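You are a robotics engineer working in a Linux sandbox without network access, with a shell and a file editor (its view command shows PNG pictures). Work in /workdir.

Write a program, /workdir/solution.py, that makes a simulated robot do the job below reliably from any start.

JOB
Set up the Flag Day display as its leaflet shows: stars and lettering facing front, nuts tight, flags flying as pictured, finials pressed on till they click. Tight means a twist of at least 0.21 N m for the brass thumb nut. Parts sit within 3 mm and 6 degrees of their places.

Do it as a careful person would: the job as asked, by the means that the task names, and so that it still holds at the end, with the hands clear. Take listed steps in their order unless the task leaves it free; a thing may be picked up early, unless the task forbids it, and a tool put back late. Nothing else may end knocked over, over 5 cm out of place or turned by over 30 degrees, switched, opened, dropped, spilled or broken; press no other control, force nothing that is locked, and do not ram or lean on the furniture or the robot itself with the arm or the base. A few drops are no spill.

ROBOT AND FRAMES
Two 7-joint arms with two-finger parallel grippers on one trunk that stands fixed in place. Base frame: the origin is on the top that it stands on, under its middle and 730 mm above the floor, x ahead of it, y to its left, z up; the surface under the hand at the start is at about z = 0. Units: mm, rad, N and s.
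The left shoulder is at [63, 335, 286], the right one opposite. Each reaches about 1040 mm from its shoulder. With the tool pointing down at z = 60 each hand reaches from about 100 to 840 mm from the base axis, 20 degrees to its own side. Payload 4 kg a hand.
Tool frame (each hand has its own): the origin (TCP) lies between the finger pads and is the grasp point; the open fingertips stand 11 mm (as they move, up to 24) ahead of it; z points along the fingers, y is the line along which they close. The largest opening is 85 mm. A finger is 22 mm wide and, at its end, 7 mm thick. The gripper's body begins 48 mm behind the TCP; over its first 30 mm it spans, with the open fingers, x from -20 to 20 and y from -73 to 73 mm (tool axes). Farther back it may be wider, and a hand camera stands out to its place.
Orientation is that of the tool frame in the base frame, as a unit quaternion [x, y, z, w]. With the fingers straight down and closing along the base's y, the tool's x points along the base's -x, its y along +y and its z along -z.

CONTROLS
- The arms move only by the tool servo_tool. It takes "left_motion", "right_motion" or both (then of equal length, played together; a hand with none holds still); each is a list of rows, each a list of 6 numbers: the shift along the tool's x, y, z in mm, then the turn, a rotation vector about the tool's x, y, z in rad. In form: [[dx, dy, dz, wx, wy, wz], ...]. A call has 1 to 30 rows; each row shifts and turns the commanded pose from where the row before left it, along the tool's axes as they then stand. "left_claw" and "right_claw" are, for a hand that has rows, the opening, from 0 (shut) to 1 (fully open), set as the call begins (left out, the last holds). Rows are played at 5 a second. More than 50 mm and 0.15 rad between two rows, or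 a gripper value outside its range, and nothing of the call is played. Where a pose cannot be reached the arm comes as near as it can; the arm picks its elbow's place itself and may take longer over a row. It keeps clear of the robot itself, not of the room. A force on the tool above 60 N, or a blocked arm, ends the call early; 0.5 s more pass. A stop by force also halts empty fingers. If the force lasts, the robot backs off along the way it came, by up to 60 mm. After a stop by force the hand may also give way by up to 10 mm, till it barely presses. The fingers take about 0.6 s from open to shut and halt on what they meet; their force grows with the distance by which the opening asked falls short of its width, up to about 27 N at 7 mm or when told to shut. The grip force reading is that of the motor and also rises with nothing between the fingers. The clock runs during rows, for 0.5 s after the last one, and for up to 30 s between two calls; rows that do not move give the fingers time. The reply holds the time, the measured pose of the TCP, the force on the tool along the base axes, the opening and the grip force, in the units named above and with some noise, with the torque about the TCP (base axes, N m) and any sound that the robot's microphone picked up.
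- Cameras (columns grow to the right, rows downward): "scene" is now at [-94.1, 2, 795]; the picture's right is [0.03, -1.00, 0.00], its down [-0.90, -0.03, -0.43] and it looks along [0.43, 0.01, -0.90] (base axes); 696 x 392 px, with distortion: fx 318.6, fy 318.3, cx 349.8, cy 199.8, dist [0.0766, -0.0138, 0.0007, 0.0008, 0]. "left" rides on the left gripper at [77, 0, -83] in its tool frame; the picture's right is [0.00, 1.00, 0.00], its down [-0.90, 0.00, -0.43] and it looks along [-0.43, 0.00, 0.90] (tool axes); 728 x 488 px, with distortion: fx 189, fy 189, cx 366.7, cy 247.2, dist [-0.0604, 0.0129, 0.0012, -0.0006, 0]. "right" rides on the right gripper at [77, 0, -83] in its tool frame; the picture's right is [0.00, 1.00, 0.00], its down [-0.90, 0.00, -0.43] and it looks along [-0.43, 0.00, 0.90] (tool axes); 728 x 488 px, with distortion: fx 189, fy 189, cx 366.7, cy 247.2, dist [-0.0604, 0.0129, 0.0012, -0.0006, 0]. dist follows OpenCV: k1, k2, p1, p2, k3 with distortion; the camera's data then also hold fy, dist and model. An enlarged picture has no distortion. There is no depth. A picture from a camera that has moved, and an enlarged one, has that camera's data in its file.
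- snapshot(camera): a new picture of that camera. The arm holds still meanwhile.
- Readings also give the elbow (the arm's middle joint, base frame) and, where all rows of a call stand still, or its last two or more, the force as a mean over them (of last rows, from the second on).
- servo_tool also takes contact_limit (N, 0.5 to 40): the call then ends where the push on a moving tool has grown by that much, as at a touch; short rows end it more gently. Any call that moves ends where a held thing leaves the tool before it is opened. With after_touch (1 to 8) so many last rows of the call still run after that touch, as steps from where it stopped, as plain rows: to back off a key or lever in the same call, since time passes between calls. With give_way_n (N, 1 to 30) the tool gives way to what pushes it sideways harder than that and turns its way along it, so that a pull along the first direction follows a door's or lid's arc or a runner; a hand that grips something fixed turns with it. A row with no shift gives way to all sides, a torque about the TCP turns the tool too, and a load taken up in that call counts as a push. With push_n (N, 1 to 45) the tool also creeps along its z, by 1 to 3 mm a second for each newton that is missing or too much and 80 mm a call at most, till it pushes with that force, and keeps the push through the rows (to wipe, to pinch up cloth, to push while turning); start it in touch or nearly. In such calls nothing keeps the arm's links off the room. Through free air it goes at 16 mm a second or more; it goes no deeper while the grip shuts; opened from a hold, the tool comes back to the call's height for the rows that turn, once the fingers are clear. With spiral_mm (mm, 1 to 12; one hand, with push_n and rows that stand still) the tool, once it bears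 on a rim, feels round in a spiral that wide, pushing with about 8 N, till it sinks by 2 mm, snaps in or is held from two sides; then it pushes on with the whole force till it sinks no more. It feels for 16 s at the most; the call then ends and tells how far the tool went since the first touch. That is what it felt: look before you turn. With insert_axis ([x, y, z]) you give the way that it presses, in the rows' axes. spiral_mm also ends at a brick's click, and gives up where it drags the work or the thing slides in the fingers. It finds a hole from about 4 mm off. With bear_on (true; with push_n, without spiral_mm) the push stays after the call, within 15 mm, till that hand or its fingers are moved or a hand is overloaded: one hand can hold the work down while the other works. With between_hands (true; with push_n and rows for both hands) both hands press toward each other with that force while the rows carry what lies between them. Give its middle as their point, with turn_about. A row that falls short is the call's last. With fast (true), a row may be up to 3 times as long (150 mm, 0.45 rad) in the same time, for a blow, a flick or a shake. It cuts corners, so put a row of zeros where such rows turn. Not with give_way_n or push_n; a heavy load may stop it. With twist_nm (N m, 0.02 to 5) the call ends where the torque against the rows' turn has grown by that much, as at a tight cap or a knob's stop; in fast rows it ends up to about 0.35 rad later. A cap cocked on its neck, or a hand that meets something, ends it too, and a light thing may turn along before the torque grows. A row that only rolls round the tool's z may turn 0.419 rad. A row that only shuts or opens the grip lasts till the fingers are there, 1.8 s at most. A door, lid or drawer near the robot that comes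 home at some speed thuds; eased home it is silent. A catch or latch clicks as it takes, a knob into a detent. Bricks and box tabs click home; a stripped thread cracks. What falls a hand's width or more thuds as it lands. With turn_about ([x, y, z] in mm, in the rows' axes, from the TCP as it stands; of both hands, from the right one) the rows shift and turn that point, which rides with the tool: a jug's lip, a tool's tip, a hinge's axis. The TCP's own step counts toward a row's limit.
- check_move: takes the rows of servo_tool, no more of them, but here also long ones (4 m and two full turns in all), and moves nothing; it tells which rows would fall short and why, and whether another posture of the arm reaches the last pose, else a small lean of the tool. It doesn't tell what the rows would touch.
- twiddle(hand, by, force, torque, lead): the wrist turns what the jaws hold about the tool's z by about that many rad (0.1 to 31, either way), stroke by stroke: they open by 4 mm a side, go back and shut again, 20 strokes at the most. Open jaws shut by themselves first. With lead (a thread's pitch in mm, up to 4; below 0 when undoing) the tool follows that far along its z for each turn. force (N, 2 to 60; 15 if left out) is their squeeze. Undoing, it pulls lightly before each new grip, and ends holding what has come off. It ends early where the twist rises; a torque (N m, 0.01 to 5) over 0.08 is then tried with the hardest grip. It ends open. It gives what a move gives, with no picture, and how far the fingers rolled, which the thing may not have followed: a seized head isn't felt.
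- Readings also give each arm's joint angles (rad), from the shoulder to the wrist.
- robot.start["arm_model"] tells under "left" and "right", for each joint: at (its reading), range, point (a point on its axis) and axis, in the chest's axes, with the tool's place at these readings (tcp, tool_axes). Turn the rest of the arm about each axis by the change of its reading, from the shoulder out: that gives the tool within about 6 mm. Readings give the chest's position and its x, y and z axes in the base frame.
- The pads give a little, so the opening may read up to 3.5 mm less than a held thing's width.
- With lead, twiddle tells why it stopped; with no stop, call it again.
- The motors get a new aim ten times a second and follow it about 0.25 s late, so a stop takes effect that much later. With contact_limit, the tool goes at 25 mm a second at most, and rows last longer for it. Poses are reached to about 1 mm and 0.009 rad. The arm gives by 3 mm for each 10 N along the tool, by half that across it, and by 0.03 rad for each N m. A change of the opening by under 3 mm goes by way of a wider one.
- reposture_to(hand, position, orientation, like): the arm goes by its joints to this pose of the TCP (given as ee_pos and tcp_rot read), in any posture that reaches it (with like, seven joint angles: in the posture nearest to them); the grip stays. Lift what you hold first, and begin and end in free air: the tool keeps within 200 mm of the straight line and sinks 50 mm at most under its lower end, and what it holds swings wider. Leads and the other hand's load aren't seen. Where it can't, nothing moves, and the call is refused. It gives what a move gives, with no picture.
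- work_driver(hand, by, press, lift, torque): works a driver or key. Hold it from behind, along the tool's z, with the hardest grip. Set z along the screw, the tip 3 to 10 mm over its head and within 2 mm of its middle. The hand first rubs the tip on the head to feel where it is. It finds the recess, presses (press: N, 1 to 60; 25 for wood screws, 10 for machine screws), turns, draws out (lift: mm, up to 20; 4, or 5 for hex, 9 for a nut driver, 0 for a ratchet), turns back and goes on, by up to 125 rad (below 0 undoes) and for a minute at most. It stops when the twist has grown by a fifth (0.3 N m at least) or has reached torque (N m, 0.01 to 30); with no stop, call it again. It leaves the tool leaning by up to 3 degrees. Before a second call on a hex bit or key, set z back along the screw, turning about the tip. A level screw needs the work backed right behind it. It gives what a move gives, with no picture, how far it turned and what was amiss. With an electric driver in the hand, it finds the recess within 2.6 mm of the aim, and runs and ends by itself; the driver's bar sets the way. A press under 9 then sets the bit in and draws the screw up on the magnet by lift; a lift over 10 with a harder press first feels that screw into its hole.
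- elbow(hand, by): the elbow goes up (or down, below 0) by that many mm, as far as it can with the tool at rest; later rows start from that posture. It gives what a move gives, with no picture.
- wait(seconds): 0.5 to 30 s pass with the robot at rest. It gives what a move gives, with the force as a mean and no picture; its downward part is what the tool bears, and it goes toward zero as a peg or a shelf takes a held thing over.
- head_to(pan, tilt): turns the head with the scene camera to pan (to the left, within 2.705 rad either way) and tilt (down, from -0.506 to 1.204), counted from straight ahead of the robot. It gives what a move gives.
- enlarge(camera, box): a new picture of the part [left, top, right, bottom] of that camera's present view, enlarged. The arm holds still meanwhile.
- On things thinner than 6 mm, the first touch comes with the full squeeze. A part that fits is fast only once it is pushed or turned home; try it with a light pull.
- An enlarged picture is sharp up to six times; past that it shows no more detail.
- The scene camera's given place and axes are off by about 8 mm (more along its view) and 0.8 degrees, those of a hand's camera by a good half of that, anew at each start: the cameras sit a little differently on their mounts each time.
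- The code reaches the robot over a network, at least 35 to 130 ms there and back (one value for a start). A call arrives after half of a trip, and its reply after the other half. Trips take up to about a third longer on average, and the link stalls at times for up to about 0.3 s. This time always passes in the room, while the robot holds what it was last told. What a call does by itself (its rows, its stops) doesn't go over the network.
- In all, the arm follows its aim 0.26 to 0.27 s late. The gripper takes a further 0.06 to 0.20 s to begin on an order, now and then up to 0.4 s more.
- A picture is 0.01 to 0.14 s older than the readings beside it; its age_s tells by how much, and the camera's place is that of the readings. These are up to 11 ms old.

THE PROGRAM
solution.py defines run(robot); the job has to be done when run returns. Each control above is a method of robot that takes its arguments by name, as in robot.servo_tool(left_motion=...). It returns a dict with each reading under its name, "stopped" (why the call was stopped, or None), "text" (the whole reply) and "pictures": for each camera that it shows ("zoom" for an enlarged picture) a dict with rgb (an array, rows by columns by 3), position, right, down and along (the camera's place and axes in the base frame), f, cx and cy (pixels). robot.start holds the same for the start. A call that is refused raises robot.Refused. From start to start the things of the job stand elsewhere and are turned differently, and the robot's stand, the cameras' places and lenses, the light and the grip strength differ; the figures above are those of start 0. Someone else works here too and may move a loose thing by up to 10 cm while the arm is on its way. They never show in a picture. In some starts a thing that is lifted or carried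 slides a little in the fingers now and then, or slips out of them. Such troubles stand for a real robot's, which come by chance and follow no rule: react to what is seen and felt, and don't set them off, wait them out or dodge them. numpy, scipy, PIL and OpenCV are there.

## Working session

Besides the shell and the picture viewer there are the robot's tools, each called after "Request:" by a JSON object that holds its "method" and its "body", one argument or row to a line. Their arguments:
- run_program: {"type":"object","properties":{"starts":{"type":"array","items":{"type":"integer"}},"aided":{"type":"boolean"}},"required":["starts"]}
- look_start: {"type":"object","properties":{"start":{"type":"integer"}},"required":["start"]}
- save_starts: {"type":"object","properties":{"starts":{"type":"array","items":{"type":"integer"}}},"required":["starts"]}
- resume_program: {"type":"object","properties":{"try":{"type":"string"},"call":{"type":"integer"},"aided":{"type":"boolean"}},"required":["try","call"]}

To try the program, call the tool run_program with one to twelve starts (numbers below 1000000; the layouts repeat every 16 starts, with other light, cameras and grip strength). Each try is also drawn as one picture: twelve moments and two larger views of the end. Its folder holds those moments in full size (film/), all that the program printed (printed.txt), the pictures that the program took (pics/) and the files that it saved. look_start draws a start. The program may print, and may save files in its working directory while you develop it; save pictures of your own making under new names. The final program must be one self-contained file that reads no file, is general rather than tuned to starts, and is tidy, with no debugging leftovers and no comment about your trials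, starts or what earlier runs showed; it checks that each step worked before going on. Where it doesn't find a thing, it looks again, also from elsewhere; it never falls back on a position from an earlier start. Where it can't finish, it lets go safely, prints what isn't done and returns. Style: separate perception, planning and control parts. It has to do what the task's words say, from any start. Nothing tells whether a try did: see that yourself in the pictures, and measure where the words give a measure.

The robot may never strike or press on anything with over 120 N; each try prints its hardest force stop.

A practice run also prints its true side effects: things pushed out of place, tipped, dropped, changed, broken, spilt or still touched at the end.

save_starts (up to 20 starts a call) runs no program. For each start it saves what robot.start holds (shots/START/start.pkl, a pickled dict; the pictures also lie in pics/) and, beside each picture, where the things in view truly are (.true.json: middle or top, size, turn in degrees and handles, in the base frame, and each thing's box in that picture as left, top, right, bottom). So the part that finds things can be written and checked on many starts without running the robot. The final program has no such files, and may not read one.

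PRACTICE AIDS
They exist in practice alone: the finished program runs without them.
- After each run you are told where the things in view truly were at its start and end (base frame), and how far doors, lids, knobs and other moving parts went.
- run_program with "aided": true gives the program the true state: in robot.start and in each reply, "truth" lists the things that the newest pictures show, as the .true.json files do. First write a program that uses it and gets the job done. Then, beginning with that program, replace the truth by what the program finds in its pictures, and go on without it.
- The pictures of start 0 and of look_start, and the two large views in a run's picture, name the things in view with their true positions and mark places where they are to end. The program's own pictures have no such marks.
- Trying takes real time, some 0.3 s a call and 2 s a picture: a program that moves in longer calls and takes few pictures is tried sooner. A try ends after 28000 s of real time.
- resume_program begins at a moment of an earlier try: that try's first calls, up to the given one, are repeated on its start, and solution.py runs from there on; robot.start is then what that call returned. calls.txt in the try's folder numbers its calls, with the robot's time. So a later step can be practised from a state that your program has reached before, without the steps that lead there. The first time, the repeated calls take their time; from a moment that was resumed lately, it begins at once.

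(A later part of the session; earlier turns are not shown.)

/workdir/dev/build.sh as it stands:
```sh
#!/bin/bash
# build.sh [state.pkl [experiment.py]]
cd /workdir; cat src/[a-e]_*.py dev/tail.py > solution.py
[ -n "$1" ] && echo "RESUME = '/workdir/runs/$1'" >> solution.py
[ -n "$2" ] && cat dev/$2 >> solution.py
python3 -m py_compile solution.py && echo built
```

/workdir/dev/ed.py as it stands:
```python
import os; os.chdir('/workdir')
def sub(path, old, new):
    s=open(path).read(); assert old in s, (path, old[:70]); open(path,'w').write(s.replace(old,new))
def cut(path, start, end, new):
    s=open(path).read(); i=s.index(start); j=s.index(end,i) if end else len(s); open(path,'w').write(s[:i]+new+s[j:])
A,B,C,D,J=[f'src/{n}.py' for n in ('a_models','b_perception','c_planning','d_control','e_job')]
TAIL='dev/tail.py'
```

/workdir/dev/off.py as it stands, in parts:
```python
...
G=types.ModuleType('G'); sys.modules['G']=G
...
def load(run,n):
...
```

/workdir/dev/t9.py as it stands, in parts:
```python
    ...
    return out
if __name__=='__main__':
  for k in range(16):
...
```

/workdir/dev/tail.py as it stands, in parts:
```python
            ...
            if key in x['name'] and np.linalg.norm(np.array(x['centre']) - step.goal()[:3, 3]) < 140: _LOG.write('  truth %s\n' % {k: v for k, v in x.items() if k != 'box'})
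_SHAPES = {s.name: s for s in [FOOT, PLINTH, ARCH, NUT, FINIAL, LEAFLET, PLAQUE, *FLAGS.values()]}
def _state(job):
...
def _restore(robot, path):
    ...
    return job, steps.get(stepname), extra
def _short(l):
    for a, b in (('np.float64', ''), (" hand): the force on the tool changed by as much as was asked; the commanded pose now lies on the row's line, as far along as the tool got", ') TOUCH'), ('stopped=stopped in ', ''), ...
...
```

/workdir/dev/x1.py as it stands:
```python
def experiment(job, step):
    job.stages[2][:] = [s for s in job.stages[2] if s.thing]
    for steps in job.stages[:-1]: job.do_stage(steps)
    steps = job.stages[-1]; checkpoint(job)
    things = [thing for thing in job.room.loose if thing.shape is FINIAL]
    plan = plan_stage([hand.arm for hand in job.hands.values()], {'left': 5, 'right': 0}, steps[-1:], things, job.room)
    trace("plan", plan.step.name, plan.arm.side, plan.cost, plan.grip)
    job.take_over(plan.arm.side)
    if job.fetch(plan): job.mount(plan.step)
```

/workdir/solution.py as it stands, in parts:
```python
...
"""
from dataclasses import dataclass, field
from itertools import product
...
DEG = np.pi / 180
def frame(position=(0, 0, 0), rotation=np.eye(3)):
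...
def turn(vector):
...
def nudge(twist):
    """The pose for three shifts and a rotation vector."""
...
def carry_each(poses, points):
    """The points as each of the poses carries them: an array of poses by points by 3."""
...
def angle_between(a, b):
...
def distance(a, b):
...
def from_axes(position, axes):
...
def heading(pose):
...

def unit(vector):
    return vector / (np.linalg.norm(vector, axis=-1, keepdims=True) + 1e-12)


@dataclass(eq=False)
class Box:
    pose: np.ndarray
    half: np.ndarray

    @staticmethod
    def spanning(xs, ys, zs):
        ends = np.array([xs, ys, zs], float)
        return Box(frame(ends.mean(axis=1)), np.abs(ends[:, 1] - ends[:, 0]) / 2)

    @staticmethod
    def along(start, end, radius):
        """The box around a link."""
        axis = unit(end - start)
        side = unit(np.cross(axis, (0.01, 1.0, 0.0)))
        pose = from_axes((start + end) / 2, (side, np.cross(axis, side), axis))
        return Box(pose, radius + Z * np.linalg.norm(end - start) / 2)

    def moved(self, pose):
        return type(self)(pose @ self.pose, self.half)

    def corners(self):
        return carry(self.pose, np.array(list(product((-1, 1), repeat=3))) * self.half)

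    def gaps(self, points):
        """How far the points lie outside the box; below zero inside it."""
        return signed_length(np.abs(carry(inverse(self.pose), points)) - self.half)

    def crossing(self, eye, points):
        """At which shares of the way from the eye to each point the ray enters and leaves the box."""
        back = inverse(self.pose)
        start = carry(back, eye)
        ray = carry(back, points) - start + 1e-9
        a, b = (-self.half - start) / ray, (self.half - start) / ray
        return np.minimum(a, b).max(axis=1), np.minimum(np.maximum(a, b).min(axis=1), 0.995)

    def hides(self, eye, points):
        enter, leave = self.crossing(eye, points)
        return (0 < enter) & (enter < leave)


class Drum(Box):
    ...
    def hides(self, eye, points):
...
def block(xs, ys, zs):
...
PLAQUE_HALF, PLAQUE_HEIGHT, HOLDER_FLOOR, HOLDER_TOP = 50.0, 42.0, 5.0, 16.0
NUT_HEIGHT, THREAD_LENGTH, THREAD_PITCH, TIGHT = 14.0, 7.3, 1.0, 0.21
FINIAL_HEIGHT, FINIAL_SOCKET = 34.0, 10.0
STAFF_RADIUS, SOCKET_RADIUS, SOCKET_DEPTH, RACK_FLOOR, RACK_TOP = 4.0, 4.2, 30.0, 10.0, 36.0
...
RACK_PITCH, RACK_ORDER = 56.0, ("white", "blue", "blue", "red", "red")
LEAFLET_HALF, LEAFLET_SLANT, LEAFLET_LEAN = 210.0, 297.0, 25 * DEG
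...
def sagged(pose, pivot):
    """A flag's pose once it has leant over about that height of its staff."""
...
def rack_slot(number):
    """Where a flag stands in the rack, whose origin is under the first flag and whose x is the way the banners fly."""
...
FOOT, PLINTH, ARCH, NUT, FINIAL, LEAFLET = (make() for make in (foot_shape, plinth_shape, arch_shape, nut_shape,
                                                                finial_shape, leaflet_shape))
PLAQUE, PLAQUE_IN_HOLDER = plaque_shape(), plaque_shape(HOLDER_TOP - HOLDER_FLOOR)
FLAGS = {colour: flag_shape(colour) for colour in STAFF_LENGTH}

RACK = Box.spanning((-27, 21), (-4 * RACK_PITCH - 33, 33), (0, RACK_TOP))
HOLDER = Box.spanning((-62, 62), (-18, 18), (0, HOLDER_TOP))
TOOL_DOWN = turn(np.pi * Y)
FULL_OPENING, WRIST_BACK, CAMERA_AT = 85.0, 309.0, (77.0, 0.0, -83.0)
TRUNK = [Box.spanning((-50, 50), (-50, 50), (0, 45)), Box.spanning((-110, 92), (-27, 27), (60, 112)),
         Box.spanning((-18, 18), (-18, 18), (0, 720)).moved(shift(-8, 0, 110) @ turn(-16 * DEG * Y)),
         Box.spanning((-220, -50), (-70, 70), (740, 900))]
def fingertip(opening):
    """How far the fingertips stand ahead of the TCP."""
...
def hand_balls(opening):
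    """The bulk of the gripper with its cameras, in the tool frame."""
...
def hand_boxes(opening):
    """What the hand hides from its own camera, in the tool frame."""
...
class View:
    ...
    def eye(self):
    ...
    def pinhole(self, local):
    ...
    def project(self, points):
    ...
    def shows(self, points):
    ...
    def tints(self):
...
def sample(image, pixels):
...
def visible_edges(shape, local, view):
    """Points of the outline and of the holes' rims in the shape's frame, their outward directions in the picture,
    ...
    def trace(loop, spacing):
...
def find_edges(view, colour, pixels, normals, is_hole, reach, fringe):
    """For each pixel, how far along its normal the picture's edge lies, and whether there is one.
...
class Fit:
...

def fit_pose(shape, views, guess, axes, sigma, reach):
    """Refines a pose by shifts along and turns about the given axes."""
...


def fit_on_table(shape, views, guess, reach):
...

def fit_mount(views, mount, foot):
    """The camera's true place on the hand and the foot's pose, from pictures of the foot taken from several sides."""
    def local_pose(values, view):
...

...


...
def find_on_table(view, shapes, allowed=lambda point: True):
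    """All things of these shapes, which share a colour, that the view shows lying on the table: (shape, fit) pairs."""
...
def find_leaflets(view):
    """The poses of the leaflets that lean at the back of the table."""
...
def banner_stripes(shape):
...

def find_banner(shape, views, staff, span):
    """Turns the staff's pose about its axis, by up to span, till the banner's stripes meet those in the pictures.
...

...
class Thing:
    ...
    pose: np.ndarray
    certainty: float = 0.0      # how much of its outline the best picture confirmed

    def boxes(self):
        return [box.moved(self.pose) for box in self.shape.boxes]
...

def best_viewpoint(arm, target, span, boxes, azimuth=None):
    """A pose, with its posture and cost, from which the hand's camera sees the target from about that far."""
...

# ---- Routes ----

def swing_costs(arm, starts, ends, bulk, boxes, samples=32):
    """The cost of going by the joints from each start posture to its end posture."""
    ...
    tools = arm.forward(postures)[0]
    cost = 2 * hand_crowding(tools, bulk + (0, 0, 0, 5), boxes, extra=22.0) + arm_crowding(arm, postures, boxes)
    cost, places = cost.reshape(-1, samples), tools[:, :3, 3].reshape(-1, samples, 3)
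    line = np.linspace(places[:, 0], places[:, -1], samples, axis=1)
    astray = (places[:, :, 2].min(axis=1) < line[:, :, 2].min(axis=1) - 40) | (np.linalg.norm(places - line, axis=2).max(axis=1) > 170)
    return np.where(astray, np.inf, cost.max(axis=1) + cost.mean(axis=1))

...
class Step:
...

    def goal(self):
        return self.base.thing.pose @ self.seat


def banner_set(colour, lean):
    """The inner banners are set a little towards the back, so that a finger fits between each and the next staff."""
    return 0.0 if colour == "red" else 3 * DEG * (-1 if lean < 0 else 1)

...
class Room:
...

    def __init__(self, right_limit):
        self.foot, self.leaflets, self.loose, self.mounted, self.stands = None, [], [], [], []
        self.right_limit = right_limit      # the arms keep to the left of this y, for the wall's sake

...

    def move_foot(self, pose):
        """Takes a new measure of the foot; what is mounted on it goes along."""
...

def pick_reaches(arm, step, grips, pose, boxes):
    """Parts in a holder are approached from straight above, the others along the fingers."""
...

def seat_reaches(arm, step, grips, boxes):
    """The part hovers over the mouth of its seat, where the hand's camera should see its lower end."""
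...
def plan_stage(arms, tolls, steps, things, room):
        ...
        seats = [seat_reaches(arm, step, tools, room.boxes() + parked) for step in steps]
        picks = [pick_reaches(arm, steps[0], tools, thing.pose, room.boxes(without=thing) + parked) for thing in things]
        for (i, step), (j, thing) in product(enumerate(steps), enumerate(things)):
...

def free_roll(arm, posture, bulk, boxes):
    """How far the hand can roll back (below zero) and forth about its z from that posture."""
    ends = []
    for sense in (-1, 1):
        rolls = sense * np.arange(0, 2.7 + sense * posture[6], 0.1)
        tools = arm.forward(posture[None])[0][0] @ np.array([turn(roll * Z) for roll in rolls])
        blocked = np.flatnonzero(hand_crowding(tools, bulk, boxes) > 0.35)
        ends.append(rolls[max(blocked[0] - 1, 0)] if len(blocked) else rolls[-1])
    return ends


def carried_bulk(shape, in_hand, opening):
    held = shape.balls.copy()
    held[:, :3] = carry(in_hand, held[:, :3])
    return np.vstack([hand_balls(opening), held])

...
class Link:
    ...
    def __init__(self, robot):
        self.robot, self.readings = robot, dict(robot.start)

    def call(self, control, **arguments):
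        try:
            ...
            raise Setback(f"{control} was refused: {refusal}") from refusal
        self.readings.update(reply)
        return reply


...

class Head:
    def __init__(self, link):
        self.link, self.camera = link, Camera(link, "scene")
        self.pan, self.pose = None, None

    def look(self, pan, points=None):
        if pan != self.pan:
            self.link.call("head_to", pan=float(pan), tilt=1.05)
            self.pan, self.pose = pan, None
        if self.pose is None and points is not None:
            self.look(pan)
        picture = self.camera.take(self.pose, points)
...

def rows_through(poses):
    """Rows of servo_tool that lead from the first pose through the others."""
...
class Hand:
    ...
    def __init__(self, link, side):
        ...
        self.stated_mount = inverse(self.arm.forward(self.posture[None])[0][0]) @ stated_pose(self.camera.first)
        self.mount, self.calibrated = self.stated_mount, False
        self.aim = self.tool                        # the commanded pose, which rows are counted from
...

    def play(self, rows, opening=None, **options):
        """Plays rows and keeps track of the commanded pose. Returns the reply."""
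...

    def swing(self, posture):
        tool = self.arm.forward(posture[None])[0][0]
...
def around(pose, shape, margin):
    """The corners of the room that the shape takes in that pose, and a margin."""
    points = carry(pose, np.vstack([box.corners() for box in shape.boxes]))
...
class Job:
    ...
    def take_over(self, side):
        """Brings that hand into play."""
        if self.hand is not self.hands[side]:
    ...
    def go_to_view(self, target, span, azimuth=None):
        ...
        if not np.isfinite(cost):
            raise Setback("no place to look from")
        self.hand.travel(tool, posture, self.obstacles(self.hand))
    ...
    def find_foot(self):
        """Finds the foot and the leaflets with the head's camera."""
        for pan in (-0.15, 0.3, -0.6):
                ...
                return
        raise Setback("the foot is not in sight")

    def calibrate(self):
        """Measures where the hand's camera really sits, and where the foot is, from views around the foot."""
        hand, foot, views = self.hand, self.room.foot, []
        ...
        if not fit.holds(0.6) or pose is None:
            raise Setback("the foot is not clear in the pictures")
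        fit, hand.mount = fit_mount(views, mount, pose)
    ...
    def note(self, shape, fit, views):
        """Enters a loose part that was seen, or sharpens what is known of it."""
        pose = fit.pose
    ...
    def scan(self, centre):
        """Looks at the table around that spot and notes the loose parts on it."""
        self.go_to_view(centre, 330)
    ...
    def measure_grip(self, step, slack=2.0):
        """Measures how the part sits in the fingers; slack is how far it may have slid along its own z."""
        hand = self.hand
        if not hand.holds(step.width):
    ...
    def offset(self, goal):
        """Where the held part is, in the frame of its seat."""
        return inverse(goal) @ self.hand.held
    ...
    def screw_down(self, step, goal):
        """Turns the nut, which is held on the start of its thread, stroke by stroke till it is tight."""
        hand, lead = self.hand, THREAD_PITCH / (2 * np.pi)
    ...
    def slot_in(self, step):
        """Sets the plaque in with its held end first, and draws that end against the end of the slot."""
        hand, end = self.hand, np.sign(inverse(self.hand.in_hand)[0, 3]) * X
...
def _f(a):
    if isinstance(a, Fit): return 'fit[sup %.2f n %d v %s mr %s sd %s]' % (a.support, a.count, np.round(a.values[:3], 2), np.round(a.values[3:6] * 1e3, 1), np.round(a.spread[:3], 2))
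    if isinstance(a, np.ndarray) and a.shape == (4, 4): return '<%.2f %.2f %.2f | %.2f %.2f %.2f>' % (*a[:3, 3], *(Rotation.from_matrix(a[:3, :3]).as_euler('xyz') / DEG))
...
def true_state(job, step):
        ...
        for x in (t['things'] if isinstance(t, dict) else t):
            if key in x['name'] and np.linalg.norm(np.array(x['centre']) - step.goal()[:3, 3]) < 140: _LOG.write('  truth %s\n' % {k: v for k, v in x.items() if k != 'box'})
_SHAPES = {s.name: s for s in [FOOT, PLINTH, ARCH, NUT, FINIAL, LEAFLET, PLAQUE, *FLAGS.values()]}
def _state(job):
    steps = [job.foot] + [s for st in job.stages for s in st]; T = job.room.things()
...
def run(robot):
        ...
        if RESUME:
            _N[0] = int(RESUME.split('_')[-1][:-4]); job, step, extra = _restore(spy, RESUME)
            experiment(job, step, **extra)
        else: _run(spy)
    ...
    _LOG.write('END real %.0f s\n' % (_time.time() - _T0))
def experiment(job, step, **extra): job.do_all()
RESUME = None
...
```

View /tmp/a.png

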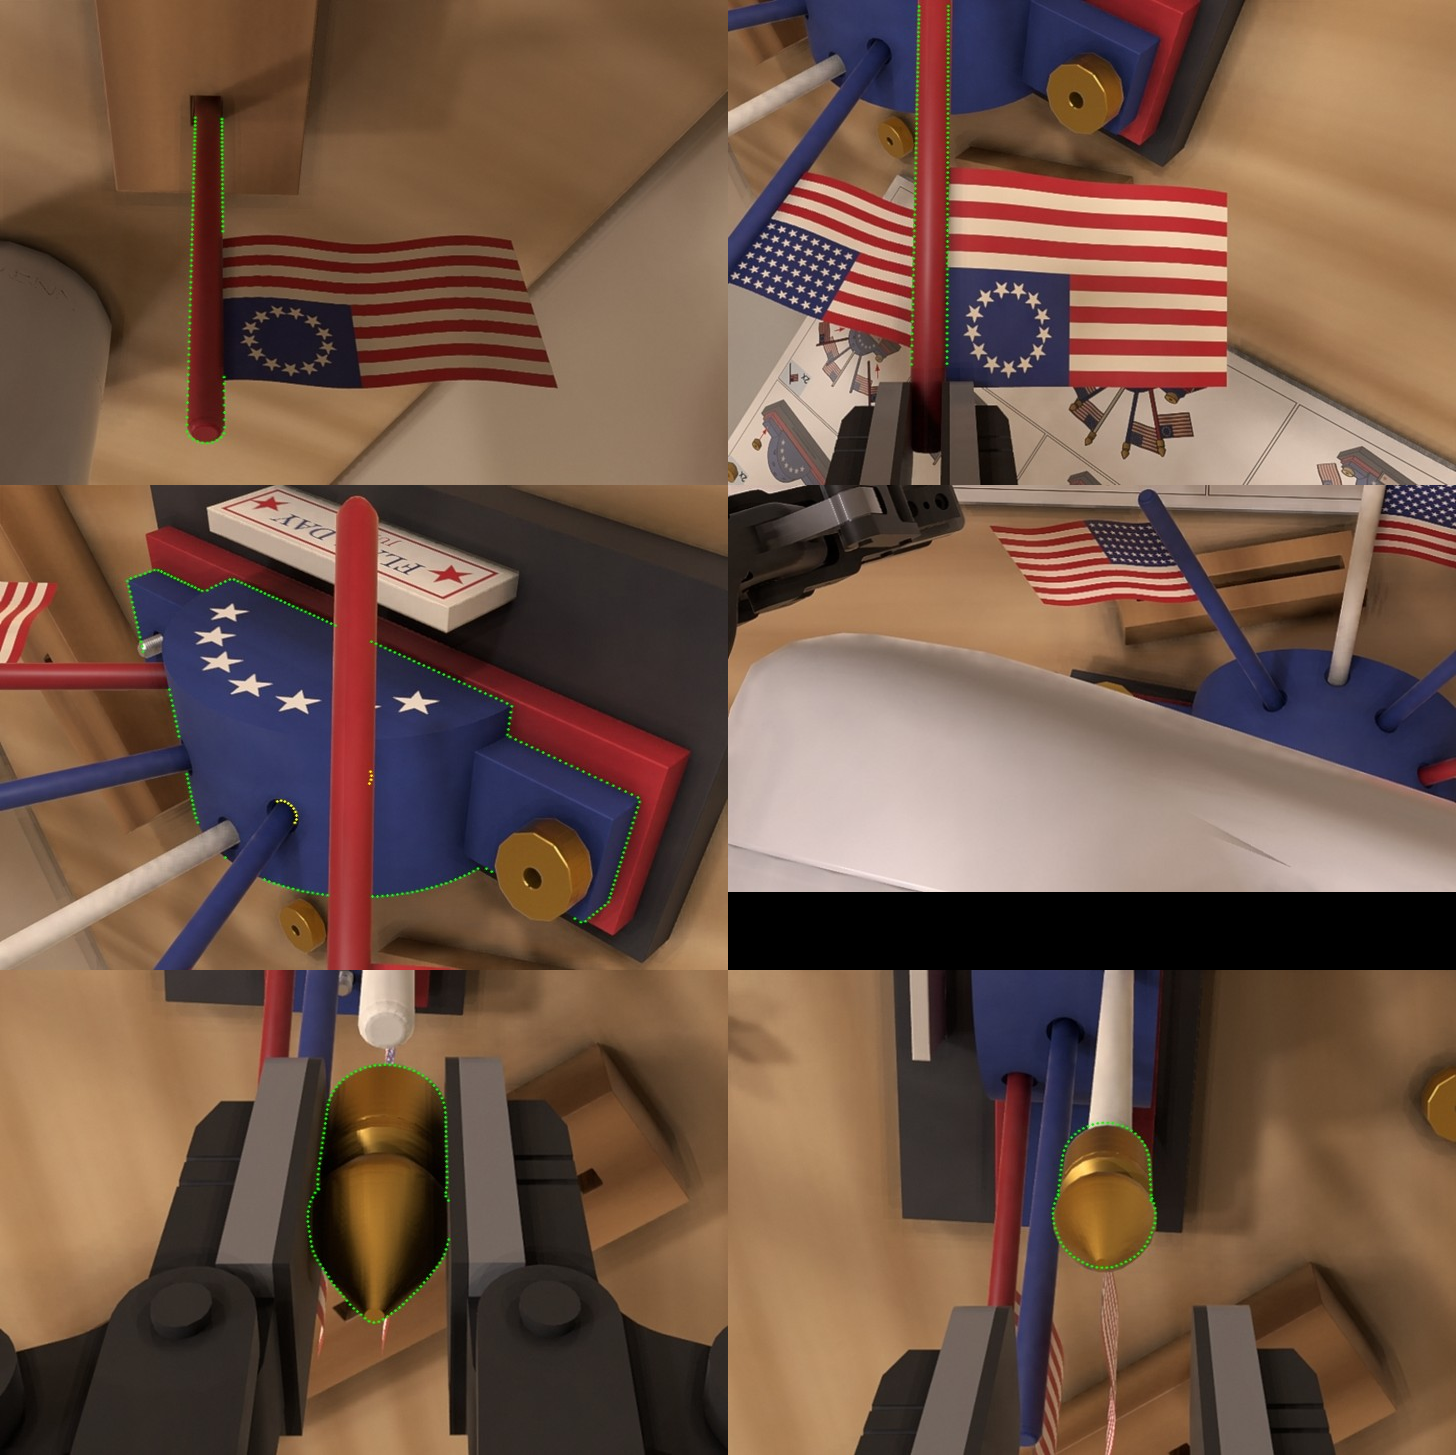

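```bash
cd /workdir/runs/026_start0; ls film; cat > /workdir/dev/t24.py <<'EOF'
from off import *
import re
src=open('/workdir/dev/tail.py').read()
exec(src[src.index('_SHAPES ='):src.index('def _short')].replace('_pickle','pickle'),G.__dict__); G.pickle=pickle
class R: pass
def restore(run,n):
    r=R(); r.start={}; r.Refused=Exception
    return G._restore(r,f'/workdir/runs/{run}/state_{n}.pkl')
if __name__=='__main__':
    job,_,_=restore('026_start0',222); hand=job.hand
    steps=[s for s in job.stages[6] if s.thing is None]; things=[t for t in job.room.loose if t.shape is steps[0].shape]
    plan=plan_stage([h.arm for h in job.hands.values()],{'left':.5,'right':0},steps,things,job.room)
    job.room.loose.remove(plan.thing); ih=inverse(plan.grip); boxes=job.obstacles(hand)
    reach=seat_reaches(hand.arm,plan.step,[plan.grip],boxes)[0]
    start=shift(z=36)@plan.pick.part@plan.grip; q=hand.arm.solve(start[None],plan.pick.posture[2])[0][0]
    bulk=carried_bulk(plan.step.shape,ih,8)
    route=plan_route(hand.arm,start,q,reach.hover,reach.posture,bulk,boxes); print(route)
    for a,b in zip(route,route[1:]):
        for s in np.linspace(0,1,9):
            p=a+s*(b-a); T=hand.arm.forward(p[None])[0][0]; pts=carry(T@ih,plan.step.shape.balls[:,:3])
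            print('%.2f'%s,T[:3,3].round(),'tip',(T@ih)[:3,3].round(),'staff dir',(T@ih)[:3,2],[round(float(bx.gaps(pts).min())) for bx in hand.arm.boxes(p)[:3]], round(min(bx.gaps(pts).min() for bx in boxes)))
EOF
cd /workdir/dev; python3 t24.py
```

```text
00_324s.png
01_341s.png
02_360s.png
03_382s.png
04_403s.png
05_425s.png
06_425s.png
07_442s.png
08_465s.png
09_495s.png
10_522s.png
11_525s.png
[[0.07 0.14 0.   2.1  0.15 1.41 0.3 ]
 [1.52 0.81 0.55 1.93 0.08 1.91 2.28]
 [1.63 0.88 0.6  1.17 0.26 1.76 2.04]]
0.00 [ 220. -362.  239.] tip [ 207. -362.   76.] staff dir [ 0.01 -0.03  1.  ] [92, 98, 268] 44
0.12 [ 213. -345.  238.] tip [ 170. -338.   81.] staff dir [ 0.21 -0.09  0.97] [54, 91, 266] 52
0.25 [ 204. -328.  240.] tip [ 131. -325.   95.] staff dir [ 0.41 -0.09  0.91] [16, 76, 263] 78
0.38 [ 196. -313.  245.] tip [  96. -322.  116.] staff dir [ 0.6  -0.01  0.8 ] [-20, 54, 260] 109
0.50 [ 187. -297.  251.] tip [  67. -327.  145.] staff dir [0.74 0.11 0.66] [-48, 25, 256] 116
0.62 [ 178. -282.  258.] tip [  46. -335.  178.] staff dir [0.83 0.26 0.49] [-51, -2, 253] 134
0.75 [ 167. -265.  266.] tip [  34. -343.  215.] staff dir [0.85 0.42 0.31] [-52, -22, 250] 157
0.88 [ 154. -247.  275.] tip [  27. -348.  252.] staff dir [0.82 0.56 0.12] [-48, -35, 248] 186
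1.00 [ 136. -229.  283.] tip [  24. -348.  288.] staff dir [ 0.74  0.67 -0.06] [-44, -48, 247] 209
0.00 [ 136. -229.  283.] tip [  24. -348.  288.] staff dir [ 0.74  0.67 -0.06] [-44, -48, 247] 209
0.12 [ 162. -204.  267.] tip [  58. -330.  255.] staff dir [0.69 0.72 0.05] [-51, -33, 250] 181
0.25 [ 187. -176.  254.] tip [  94. -307.  225.] staff dir [0.63 0.76 0.16] [-24, 4, 253] 145
0.38 [ 211. -146.  244.] tip [ 129. -279.  198.] staff dir [0.57 0.78 0.26] [11, 44, 255] 120
0.50 [ 234. -113.  238.] tip [ 165. -246.  176.] staff dir [0.49 0.79 0.37] [56, 92, 258] 104
0.62 [255. -77. 236.] tip [ 199. -209.  158.] staff dir [0.41 0.78 0.47] [106, 142, 260] 94
0.75 [274. -40. 237.] tip [ 233. -168.  145.] staff dir [0.33 0.76 0.56] [158, 191, 261] 75
0.88 [291.  -1. 243.] tip [ 264. -123.  137.] staff dir [0.24 0.73 0.64] [212, 238, 262] 68
1.00 [305.  38. 252.] tip [293. -75. 135.] staff dir [0.15 0.68 0.72] [267, 281, 262] 58
```

```bash
cd /workdir; cp -r src /tmp/src_v1; cat > /tmp/e.py <<'EOF'
import sys; sys.path.insert(0,'/workdir/dev')
from ed import *
sub(A,"from dataclasses import dataclass, field","from dataclasses import dataclass, field, replace")
sub(A,"def unit(vector):",'''def upright(pose):
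    return pose[2, 2] > 0.65


def unit(vector):''')
# ---------------- perception
cut(B,"@dataclass(eq=False)\nclass Fit:","def fit_pose(",'''@dataclass(eq=False)
class Fit:
    values: np.ndarray          # the fitted parameters
    spread: np.ndarray          # their standard errors
    count: int = 0              # the number of points on the visible outline that the pictures confirm
    total: int = 0              # the number of all its points
    weakest: float = 0.0        # the confirmed share of its least confirmed side
    pose: np.ndarray = None

    @property
    def support(self):
        return self.count / max(self.total, 1)

    @property
    def score(self):
        return 2 * self.count - self.total

    def holds(self, support=0.6, weakest=0.0):
        return self.support >= support and self.weakest >= weakest and self.count >= 15


def weakest_side(normals, confirmed):
    """The least share of confirmed points among the four sides of an outline."""
    angles = np.arctan2(normals[:, 1], normals[:, 0])
    sides = np.round((angles - np.angle(np.exp(4j * angles).sum()) / 4) / (np.pi / 2)).astype(int) % 4
    return min((confirmed[sides == side].mean() for side in range(4) if np.sum(sides == side) >= 3), default=0.0)


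@dataclass(eq=False)
class Edges:
    """A shape's visible edge points and where one picture shows them."""
    view: View
    points: np.ndarray
    normals: np.ndarray
    is_hole: np.ndarray
    seen_at: np.ndarray
    found: np.ndarray
    tolerance: np.ndarray

    def misses(self, local):
        return ((self.view.pinhole(carry(local, self.points)) - self.seen_at) * self.normals).sum(axis=1)


def match_edges(shape, local, view, reach):
    points, normals, is_hole = visible_edges(shape, local, view)
    if not len(points):
        return None
    placed = carry(local, points)
    pixels, per_mm = view.pinhole(placed), view.f / np.median(placed[:, 2])
    span = int(np.clip(max(reach, 0.7) * per_mm, 3, 70))
    offset, found = find_edges(view, shape.colour, pixels, normals, is_hole, span, max(3.0, 0.9 * per_mm))
    return Edges(view, points, normals, is_hole, pixels + offset[:, None] * normals, found, np.full(len(points), span / 6))


def align(shape, views, local_pose, sigma, reach):
    """Finds the parameters for which the shape's edges meet those of the pictures.
    local_pose(values, view) is the shape's pose in the camera's frame; sigma is each parameter's prior spread, and
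    reach is how many mm the edges may be off at first."""
    def gather(name):
        return np.concatenate([getattr(edges, name) for edges in matches])

    def misses(trial):
        return np.concatenate([edges.misses(local_pose(trial, edges.view)) for edges in matches])

    sigma = np.asarray(sigma, float)
    free, values = np.flatnonzero(sigma), np.zeros(len(sigma))
    for share in (1.0, 1.0, 0.5, 0.25, 0.0, 0.0, 0.0):
        matches = [edges for view in views if (edges := match_edges(shape, local_pose(values, view), view, share * reach))]
        if not matches or gather("found").sum() < 8:
            return Fit(values, sigma)
        found, tolerance, on_outline = gather("found"), gather("tolerance"), ~gather("is_hole")
        errors = misses(values)
        slopes = [(misses(values + 1e-4 * sigma * np.eye(len(sigma))[k]) - errors) / 1e-4 for k in free]
        slopes, swell = np.transpose(slopes + [0.5 * on_outline]), 0.0      # blur makes a whole outline swell or shrink
        for loosen in (4, 2, 1, 1, 1):
            weights = found / (1 + (errors / (loosen * tolerance)) ** 2) / (2 * tolerance) ** 2
            normal = slopes.T @ (slopes * weights[:, None]) + np.eye(len(free) + 1)
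            step = -np.linalg.solve(normal, slopes.T @ (weights * errors) + np.append(values[free] / sigma[free], swell))
            values[free] += step[:-1] * sigma[free]
            errors, swell = errors + slopes @ step, swell + step[-1]
    spread = sigma.copy()
    spread[free] *= np.sqrt(np.diag(np.linalg.inv(normal)))[:-1]
    confirmed = (found & (np.abs(errors) < 3 * tolerance))[on_outline]
    return Fit(values, spread, int(confirmed.sum()), len(confirmed), weakest_side(gather("normals")[on_outline], confirmed))


''')
sub(B,'''def fit_mount(views''','''def fit_held(shape, view, guess, pads, slack):
    """A part between the fingers, where it can slide, by slack along its own z, and pivot about the pads."""
    closing = view.tool[:3, 1]
    axes = from_axes(pads, (np.cross(closing, guess[:3, 2]), closing, guess[:3, 2]))
    return fit_pose(shape, [view], guess, axes, (2, 0.7, slack, 0.01, 0.06, 0.2 if shape is NUT else 0.005), 6)


def search_held(shape, view, guess, pads, slack):
    """The same, for a part that may have slid or pivoted far."""
    axes = frame(pads, view.tool[:3, :3])
    extent = np.linalg.norm(carry(guess, np.vstack(shape.pieces)) - pads, axis=1).max()
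    pivots = np.arange(0, 0.9, min(10 / extent, 0.25))
    slides = [(0, 0)] if shape in FLAGS.values() else list(product((0, -8, 8), (0, 8)))
    starts = [axes @ nudge((x, 0, z, 0, pivot, 0)) @ inverse(axes) @ guess
              for pivot in sorted({*pivots, *-pivots}, key=abs) for x, z in slides]
    return max((fit_held(shape, view, start, pads, slack) for start in starts), key=lambda fit: fit.score + 30 * fit.weakest)


def fit_mount(views''')
cut(B,"def find_banner(",None,'''def find_banner(shape, view, staff):
    """Turns the staff's pose about its axis till the banner's stripes meet those in the picture.
    Returns that pose and how well they agree, from 0 to 1."""
    points, sign = banner_stripes(shape)
    redness, slides = view.tints()[0], np.arange(-2.0, 2.1, 0.5)[:, None, None] * Z

    def agreement(pose):
        shown = view.shows(carry(pose, points))
        seen = sample(redness, view.project(carry(pose, points + slides))) * shown
        seen = (seen - seen.sum(axis=1, keepdims=True) / max(shown.sum(), 1)) * shown
        return (unit(seen) @ unit(sign - sign.mean())).max()

    poses = [staff @ turn(angle * Z) for angle in np.arange(-np.pi, np.pi, 0.5 * DEG)]
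    return max(((pose, agreement(pose)) for pose in poses), key=lambda option: option[1])
''')
# ---------------- planning
sub(C,'''    certainty: float = 0.0      # how much of its outline the best picture confirmed

''','''    certainty: float = 0.0      # the score of the best picture of it
    outline: Shape = None       # what shows of it, if that is less than its shape

    def way_out(self):
        """The shift that frees it: along its own z if it stands in or on something, else off the table."""
        return 40 * self.pose[:3, 2] if upright(self.pose) and self.pose[2, 3] > 2 else 14 * Z

''')
cut(C,"def best_viewpoint(","# ---- Routes",'''def best_viewpoint(arm, target, span, bulk, boxes, azimuth=None, across=None):
    """A pose, with its posture and cost, from which the hand's camera sees the target from about that far.
    azimuth is the preferred turn of the hand; across is the normal of a plane that is not to be seen edge-on."""
    asides = (0.0,) if across is None else (0.0, -0.8, 0.8)
    options = list(product(np.arange(12) * 30 * DEG, (0, -20 * DEG, 20 * DEG, -40 * DEG, 40 * DEG), (1.0, 0.8), asides))
    tools = np.array([frame(target) @ turn(yaw * Z) @ TOOL_DOWN @ turn(tilt * Y) @ shift(-55, aside * share * span, 83 - share * span)
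                      for yaw, tilt, share, aside in options])
    yaw, tilt, share, _ = np.transpose(options)
    eyes = carry_each(tools, np.array([CAMERA_AT]))[:, 0]
    rows = np.arange(len(tools)) if across is None else np.flatnonzero(np.abs(unit(eyes - target) @ across) > 0.55)
    cost, postures = rate(arm, tools[rows, None], bulk + (0, 0, 0, 12), boxes)
    cost += (tilt ** 2 + 1 - share)[rows] + (0.1 * np.abs(postures[:, 6]) if azimuth is None else 1 - np.cos(yaw[rows] - azimuth))
    if across is not None:
        cost += 0.3 * (eyes[rows, 0] > target[0])
    best = cost.argmin()
    return tools[rows[best]], postures[best], cost[best]


''')
sub(C,'''    line = np.linspace(places[:, 0]''','''    lean = np.arccos(np.clip(-tools[:, 2, 2], -1, 1)).reshape(-1, samples)
    line = np.linspace(places[:, 0]''')
sub(C,"return np.where(astray, np.inf, cost.max(axis=1) + cost.mean(axis=1))","return np.where(astray, np.inf, cost.max(axis=1) + cost.mean(axis=1) + 0.5 * np.maximum(lean - 0.8, 0).max(axis=1))")
sub(C,'''def swing_costs(''','''def near_upper_arm(arm, postures, tools, bulk):
    """Infinite for the postures in which something that rides with the tool comes near the arm's own upper link."""
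    shoulder, elbow = (point[:, None] for point in arm.joints(postures)[:2])
    centres, link = carry_each(tools, bulk[:, :3]) - shoulder, elbow - shoulder
    shares = np.clip((centres * link).sum(axis=2) / (link * link).sum(axis=2), 0, 1)
    gaps = np.linalg.norm(centres - shares[..., None] * link, axis=2) - bulk[:, 3]
    return np.where(gaps.min(axis=1) < 75, np.inf, 0.0)


def swing_costs(''')
sub(C,"extra=22.0) + arm_crowding(arm, postures, boxes)\n","extra=22.0) + arm_crowding(arm, postures, boxes)\n    cost += near_upper_arm(arm, postures, tools, bulk)\n")
sub(C,'''    def goal(self):
        return self.base.thing.pose @ self.seat
''','''    def goal(self):
        return self.base.thing.pose @ self.seat if self.base else self.seat
''')
sub(C,"else 3 * DEG * (-1","else 2 * DEG * (-1")
sub(C,'''    def __init__(self, right_limit):
        self.foot, self.leaflets, self.loose, self.mounted, self.stands = None, [], [], [], []
''','''    def __init__(self, columns, right_limit):
        self.foot, self.leaflets, self.loose, self.mounted = None, [], [], []
        self.stands = list(columns)         # boxes that stay put
''')
sub(C,'''    def move_foot(self, pose):''','''    def known(self, shape):
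        """The loose things of that shape, the surest first."""
        return sorted((thing for thing in self.loose if thing.shape is shape), key=lambda thing: -thing.certainty)

    def add_stand(self, box):
        self.stands = [stand for stand in self.stands if distance(stand.pose, box.pose) > 40] + [box]

    def move_foot(self, pose):''')
cut(C,"def pick_reaches(","def seat_reaches",'''def pick_reaches(arm, step, grips, thing, boxes):
    """Parts that stand in something are approached along their own z, the others along the fingers."""
    def way(tool):
        return HOVER * (unit(thing.way_out()) if np.linalg.norm(thing.way_out()) > 20 else -tool[:3, 2])

    return best_reaches(arm, grips, likes_of(step.shape, thing.pose), way, hand_balls(step.width + step.play), boxes)


''')
sub(C,"pick_reaches(arm, steps[0], tools, thing.pose,","pick_reaches(arm, steps[0], tools, thing,")
cut(C,"def free_roll(","def carried_bulk",'''def free_roll(arm, posture, bulk, boxes):
    """How far the hand can roll back (below zero) and forth about its z from that posture.
    The elbow swivels along with a roll, to the side that spares the last joint."""
    ends = []
    for sense in (-1, 1):
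        rolls = sense * np.arange(0, max(2.7 + sense * posture[6], 0.1), 0.1)
        tools = arm.forward(posture[None])[0][0] @ np.array([turn(roll * Z) for roll in rolls])
        one, other = (arm.solve(tools, posture[2] + side * 0.5 * rolls)[0] for side in (-1, 1))
        postures = np.where(np.abs(one[:, 6:]) < np.abs(other[:, 6:]), one, other)
        blocked = np.flatnonzero((hand_crowding(tools, bulk, boxes) > 0.35) | (arm_crowding(arm, postures, boxes) > 0.6))
        ends.append(rolls[max(blocked[0] - 1, 0)] if len(blocked) else rolls[-1])
    return ends


''')
# ---------------- control
cut(D,"class Head:","def rows_through",'''class Head:
    def __init__(self, link):
        self.link, self.camera = link, Camera(link, "scene")

    def look(self, pan):
        self.link.call("head_to", pan=float(pan), tilt=1.05)
        picture = self.camera.take(None, None)
        return self.camera.view(picture, stated_pose(picture))


''')
sub(D,'''        self.robot, self.readings = robot, dict(robot.start)
''','''        self.robot, self.readings = robot, dict(robot.start)
        self.clicks = 0
''')
sub(D,'''        self.readings.update(reply)
''','''        self.readings.update(reply)
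        self.clicks += any(sound in str(reply.get("heard")) for sound in ("snap", "click"))
''')
sub(D,'''    def swing(self, posture):''','''    def move_by(self, way, pace=12.0):
        self.glide(frame(way) @ self.aim, pace)

    def swing(self, posture):''')
EOF
python3 /tmp/e.py; cat > src/e_job.py <<'EOF'


# ======================================================================================
# The job
# ======================================================================================

def around(pose, shape, margin):
    """The corners of the room that the shape takes in that pose, and a margin."""
    points = carry(pose, np.vstack([box.corners() for box in shape.boxes]))
    return np.vstack([points + margin * way for way in np.vstack([np.eye(3), -np.eye(3)])])


def square(centre, half, top=0.0):
    return block((centre[0] - half, centre[0] + half), (centre[1] - half, centre[1] + half), (0, top))


def boxes_of(things):
    return [box for thing in things for box in thing.boxes()]


class Workplace:
    """The robot at its table: gets the hands about and keeps what is known of the room up to date."""

    def __init__(self, robot):
        self.link = Link(robot)
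        self.head, self.hands = Head(self.link), {side: Hand(self.link, side) for side in ("left", "right")}
        self.hand = None        # the hand that is at work; the other one is parked
        columns = [hand.arm.boxes(hand.posture)[0] for hand in self.hands.values()]
        self.room = Room(columns, min(-430.0, self.hands["right"].rightmost() - 12))

    # ---- Getting about ----

    def obstacles(self, hand=None):
        other = next(other for other in self.hands.values() if other is not (hand or self.hand))
        return self.room.boxes() + other.arm.boxes(other.posture)

    def travel(self, goal, posture):
        self.hand.travel(goal, posture, self.obstacles())

    def park(self, hand):
        if np.abs(hand.posture - hand.arm.parked)[:6].max() > 0.1:
            hand.travel(hand.arm.forward(hand.arm.parked[None])[0][0], hand.arm.parked, self.obstacles(hand))

    def take_over(self, side):
        """Brings that hand into play."""
        if self.hand is not self.hands[side]:
            if self.hand:
                self.park(self.hand)
            self.hand = self.hands[side]
        if not self.hand.calibrated:
            self.calibrate()

    def go_to_view(self, target, span, **wishes):
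        if not self.hand.load:
            self.hand.set_fingers(FULL_OPENING)
        tool, posture, cost = best_viewpoint(self.hand.arm, target, span, self.hand.bulk(), self.obstacles(), **wishes)
        if not np.isfinite(cost):
            raise Setback("no place to look from")
        self.travel(tool, posture)

    # ---- Looking ----

    def look(self, points, screens=()):
        """A view from the working hand that knows what stands in the way."""
        fixed = TRUNK + [leaflet.boxes()[0] for leaflet in self.room.leaflets] + self.room.stands[:2]
        return self.hand.look(points, fixed + list(screens))

    def find_foot(self):
        """Finds the foot and the leaflets with the head's camera."""
        for pan in (-0.15, 0.3, -0.6):
            view = self.head.look(pan)
            leaflets = [Thing(LEAFLET, pose) for pose in find_leaflets(view)]
            view.screens = TRUNK + [box for hand in self.hands.values() for box in hand.arm.boxes(hand.posture)]
            view.screens += [leaflet.boxes()[0] for leaflet in leaflets]
            fits = [fit for _, fit in find_on_table(view, [FOOT], lambda point: 100 < point[0] < 650)]
            if fits and leaflets:
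                self.room.foot, self.room.leaflets = Thing(FOOT, max(fits, key=lambda fit: fit.count).pose), leaflets
                return
        raise Setback("the foot is not in sight")

    def calibrate(self):
        """Measures where the hand's camera really sits, and where the foot is, from views around the foot."""
        hand, foot, views = self.hand, self.room.foot, []
        span = max([260] + [box.corners()[:, 2].max() + 170 for box in boxes_of(self.room.mounted)])
        for offset, azimuth in ((0, -90), (-75, 180), (75, 180), (0, 90)):
            self.go_to_view(foot.pose[:3, 3] + offset * Y, span, azimuth=azimuth * DEG)
            if hand.camera.wood is None:
                hand.look()
            views.append(self.look(around(foot.pose, FOOT, 30), boxes_of(self.room.mounted)))
        guesses = [fit.pose for view in views[1:3] for _, fit in find_on_table(view, [FOOT])] if not self.room.mounted else []
        guess = min(guesses, key=lambda pose: distance(pose, foot.pose), default=foot.pose)
        fit, mount = fit_mount(views, hand.mount, guess)
        for view in views:
            view.pose = view.tool @ mount
        pose = face_by_holes(FOOT, views, fit.pose) if not self.room.mounted else fit.pose
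        if not fit.holds(0.6) or pose is None:
            raise Setback("the foot is not clear in the pictures")
        fit, hand.mount = fit_mount(views, mount, pose)
        trace("calibrated", fit.pose, fit)
        hand.calibrated = True
        self.room.move_foot(fit.pose)

    def refind_display(self):
        """Looks for the foot, with what is mounted on it, around where it was."""
        top = [thing for thing in [self.room.foot] + self.room.mounted if thing.shape in (FOOT, PLINTH, ARCH)][-1]
        raised = replace(top.shape, rests=[shift(z=top.pose[2, 3])])
        for azimuth in (180, 90, -90):
            self.go_to_view(top.pose[:3, 3], 420, azimuth=azimuth * DEG)
            screens = [box.moved(self.hand.held) for box in self.hand.load.boxes] if self.hand.load else []
            view = self.look(square(top.pose[:3, 3], 240), screens)
            for _, fit in find_on_table(view, [raised], lambda point: np.linalg.norm(point - top.pose[:3, 3]) < 170):
                pose = min((fit.pose, fit.pose @ turn(np.pi * Z)), key=lambda option: angle_between(option, top.pose))
                return self.room.move_foot(pose @ inverse(top.pose) @ self.room.foot.pose)
        raise Setback("the display is not in sight")

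    def on_free_table(self, point):
        behind = any(y > 0 and abs(x) < LEAFLET_HALF for x, y, _ in (carry(inverse(leaflet.pose), point) for leaflet in self.room.leaflets))
        near = 30 < point[0] < 720 and point[1] < self.room.foot.pose[1, 3] + 580
        return near and not behind and self.room.foot.boxes()[0].gaps(point) > 5

    def note(self, outline, fit, view):
        """Enters a loose part that was seen, or sharpens what is known of it."""
        shape, pose = PLAQUE if outline is PLAQUE_IN_HOLDER else outline, fit.pose
        if shape is ARCH:
            pose = face_by_holes(ARCH, [view], pose)
        if outline is PLAQUE_IN_HOLDER:
            pose = face_by_lettering([view], pose)
        same = [thing for thing in self.room.known(shape) if distance(thing.pose, fit.pose) < 12]
        if pose is not None and all(thing.certainty < fit.score for thing in same):
            self.room.loose = [thing for thing in self.room.loose if thing not in same] + [Thing(shape, pose, fit.score, outline)]
            if outline is PLAQUE_IN_HOLDER:
                self.room.add_stand(HOLDER.moved(pose @ shift(z=-HOLDER_FLOOR)))

    def scan(self, centre, azimuth=None):
        """Looks at the table around that spot and notes the loose parts on it."""
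        self.go_to_view(centre * (1, 1, 0), 330, azimuth=azimuth)
        view = self.look(square(centre, 170), boxes_of(self.room.mounted))
        for outlines in ([PLINTH], [ARCH], [NUT, FINIAL], [PLAQUE_IN_HOLDER]):
            if self.room.missing(PLAQUE if outlines[0] is PLAQUE_IN_HOLDER else outlines[-1], self.room.mounted):
                for outline, fit in find_on_table(view, outlines, self.on_free_table):
                    trace("seen", outline.name, fit.pose, fit)
                    self.note(outline, fit, view)

    def scan_rack(self):
        centre, views = self.room.foot.pose[:3, 3] - 270 * Y, []
        for dx in (90, -90):
            self.go_to_view(centre + (dx, 110, 100), 300, azimuth=-90 * DEG)
            views.append(self.look(square(centre, 190, 190), boxes_of(self.room.mounted)))
        rack, votes = find_rack(views, np.arange(60, 620, 2.0), np.arange(centre[1] - 220, centre[1] + 150, 2.0), RACK_ORDER)
        trace("rack", rack, votes)
        if votes.max() < 0.3:
            raise Setback("no flag is seen in the rack")
        self.room.loose = [thing for thing in self.room.loose if thing.shape not in FLAGS.values()]
        self.room.loose += [Thing(FLAGS[colour], rack @ rack_slot(k)) for k, colour in enumerate(RACK_ORDER) if votes[k] > 0.3]
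        self.room.add_stand(RACK.moved(rack))
        self.room.right_limit = min(self.room.right_limit, RACK.moved(rack).corners()[:, 1].min() - 105)

    def search(self, shapes, near, most=None):
        """Scans the table from that spot outwards, and from two sides, till all parts of these shapes are known."""
        foot = self.room.foot.pose[:3, 3]
        spots = [np.array([x, foot[1] + dy, 0.0]) for x, dy in product((190, 420), (-220, -20, 180, 380))]
        spots = [near] + sorted(spots, key=lambda spot: np.linalg.norm(spot - near))
        for azimuth, spot in list(product((None, 90 * DEG), spots))[:most]:
            if any(self.room.missing(shape, self.room.things()) for shape in shapes):
                with suppress(Setback):
                    self.scan(spot, azimuth)

    def survey(self):
        for hand in self.hands.values():
            self.park(hand)
        self.find_foot()
        self.take_over("right")
        foot = self.room.foot.pose[:3, 3]
        for dx, dy in ((110, 0), (-130, 0), (-40, 250)):
            self.scan(foot + (dx, dy, 0))
        self.scan_rack()
        self.search((PLINTH, ARCH, NUT, PLAQUE, FINIAL), foot + (-100, 100, 0), most=6)
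        for thing in self.room.things():
            trace(thing.shape.name, thing.pose, thing.certainty)

    def look_again(self, shape, near):
        if shape in FLAGS.values():
            self.scan_rack()
        else:
            self.search([shape], near)

    def sight_flag(self, flag):
        """Where a mounted flag really is and how its banner flies; None if it is not there."""
        banner, normal = flag.boxes()[1].pose[:3, 3], self.room.foot.pose[:3, 1]
        for attempt in range(3):
            if attempt or not self.hand.sees(flag.boxes()[1].corners(), normal):
                self.go_to_view(banner, 190 + 40 * attempt, across=normal, azimuth=(None, 90 * DEG, -90 * DEG)[attempt])
            view = self.look(around(flag.pose, flag.shape, 15), boxes_of(thing for thing in self.room.mounted if thing is not flag))
            fit = fit_pose(flag.shape, [view], flag.pose, flag.pose @ shift(z=SOCKET_DEPTH / 2), (0.4, 0.4, 3, 0.02, 0.02, 0), 6)
            pose, agreement = find_banner(flag.shape, view, fit.pose)
            trace("flag", fit, inverse(flag.pose) @ pose, agreement, show=(view, flag.shape, fit.pose))
            if fit.holds(0.4) and agreement > 0.45:
                return pose
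        return None


class Handling:
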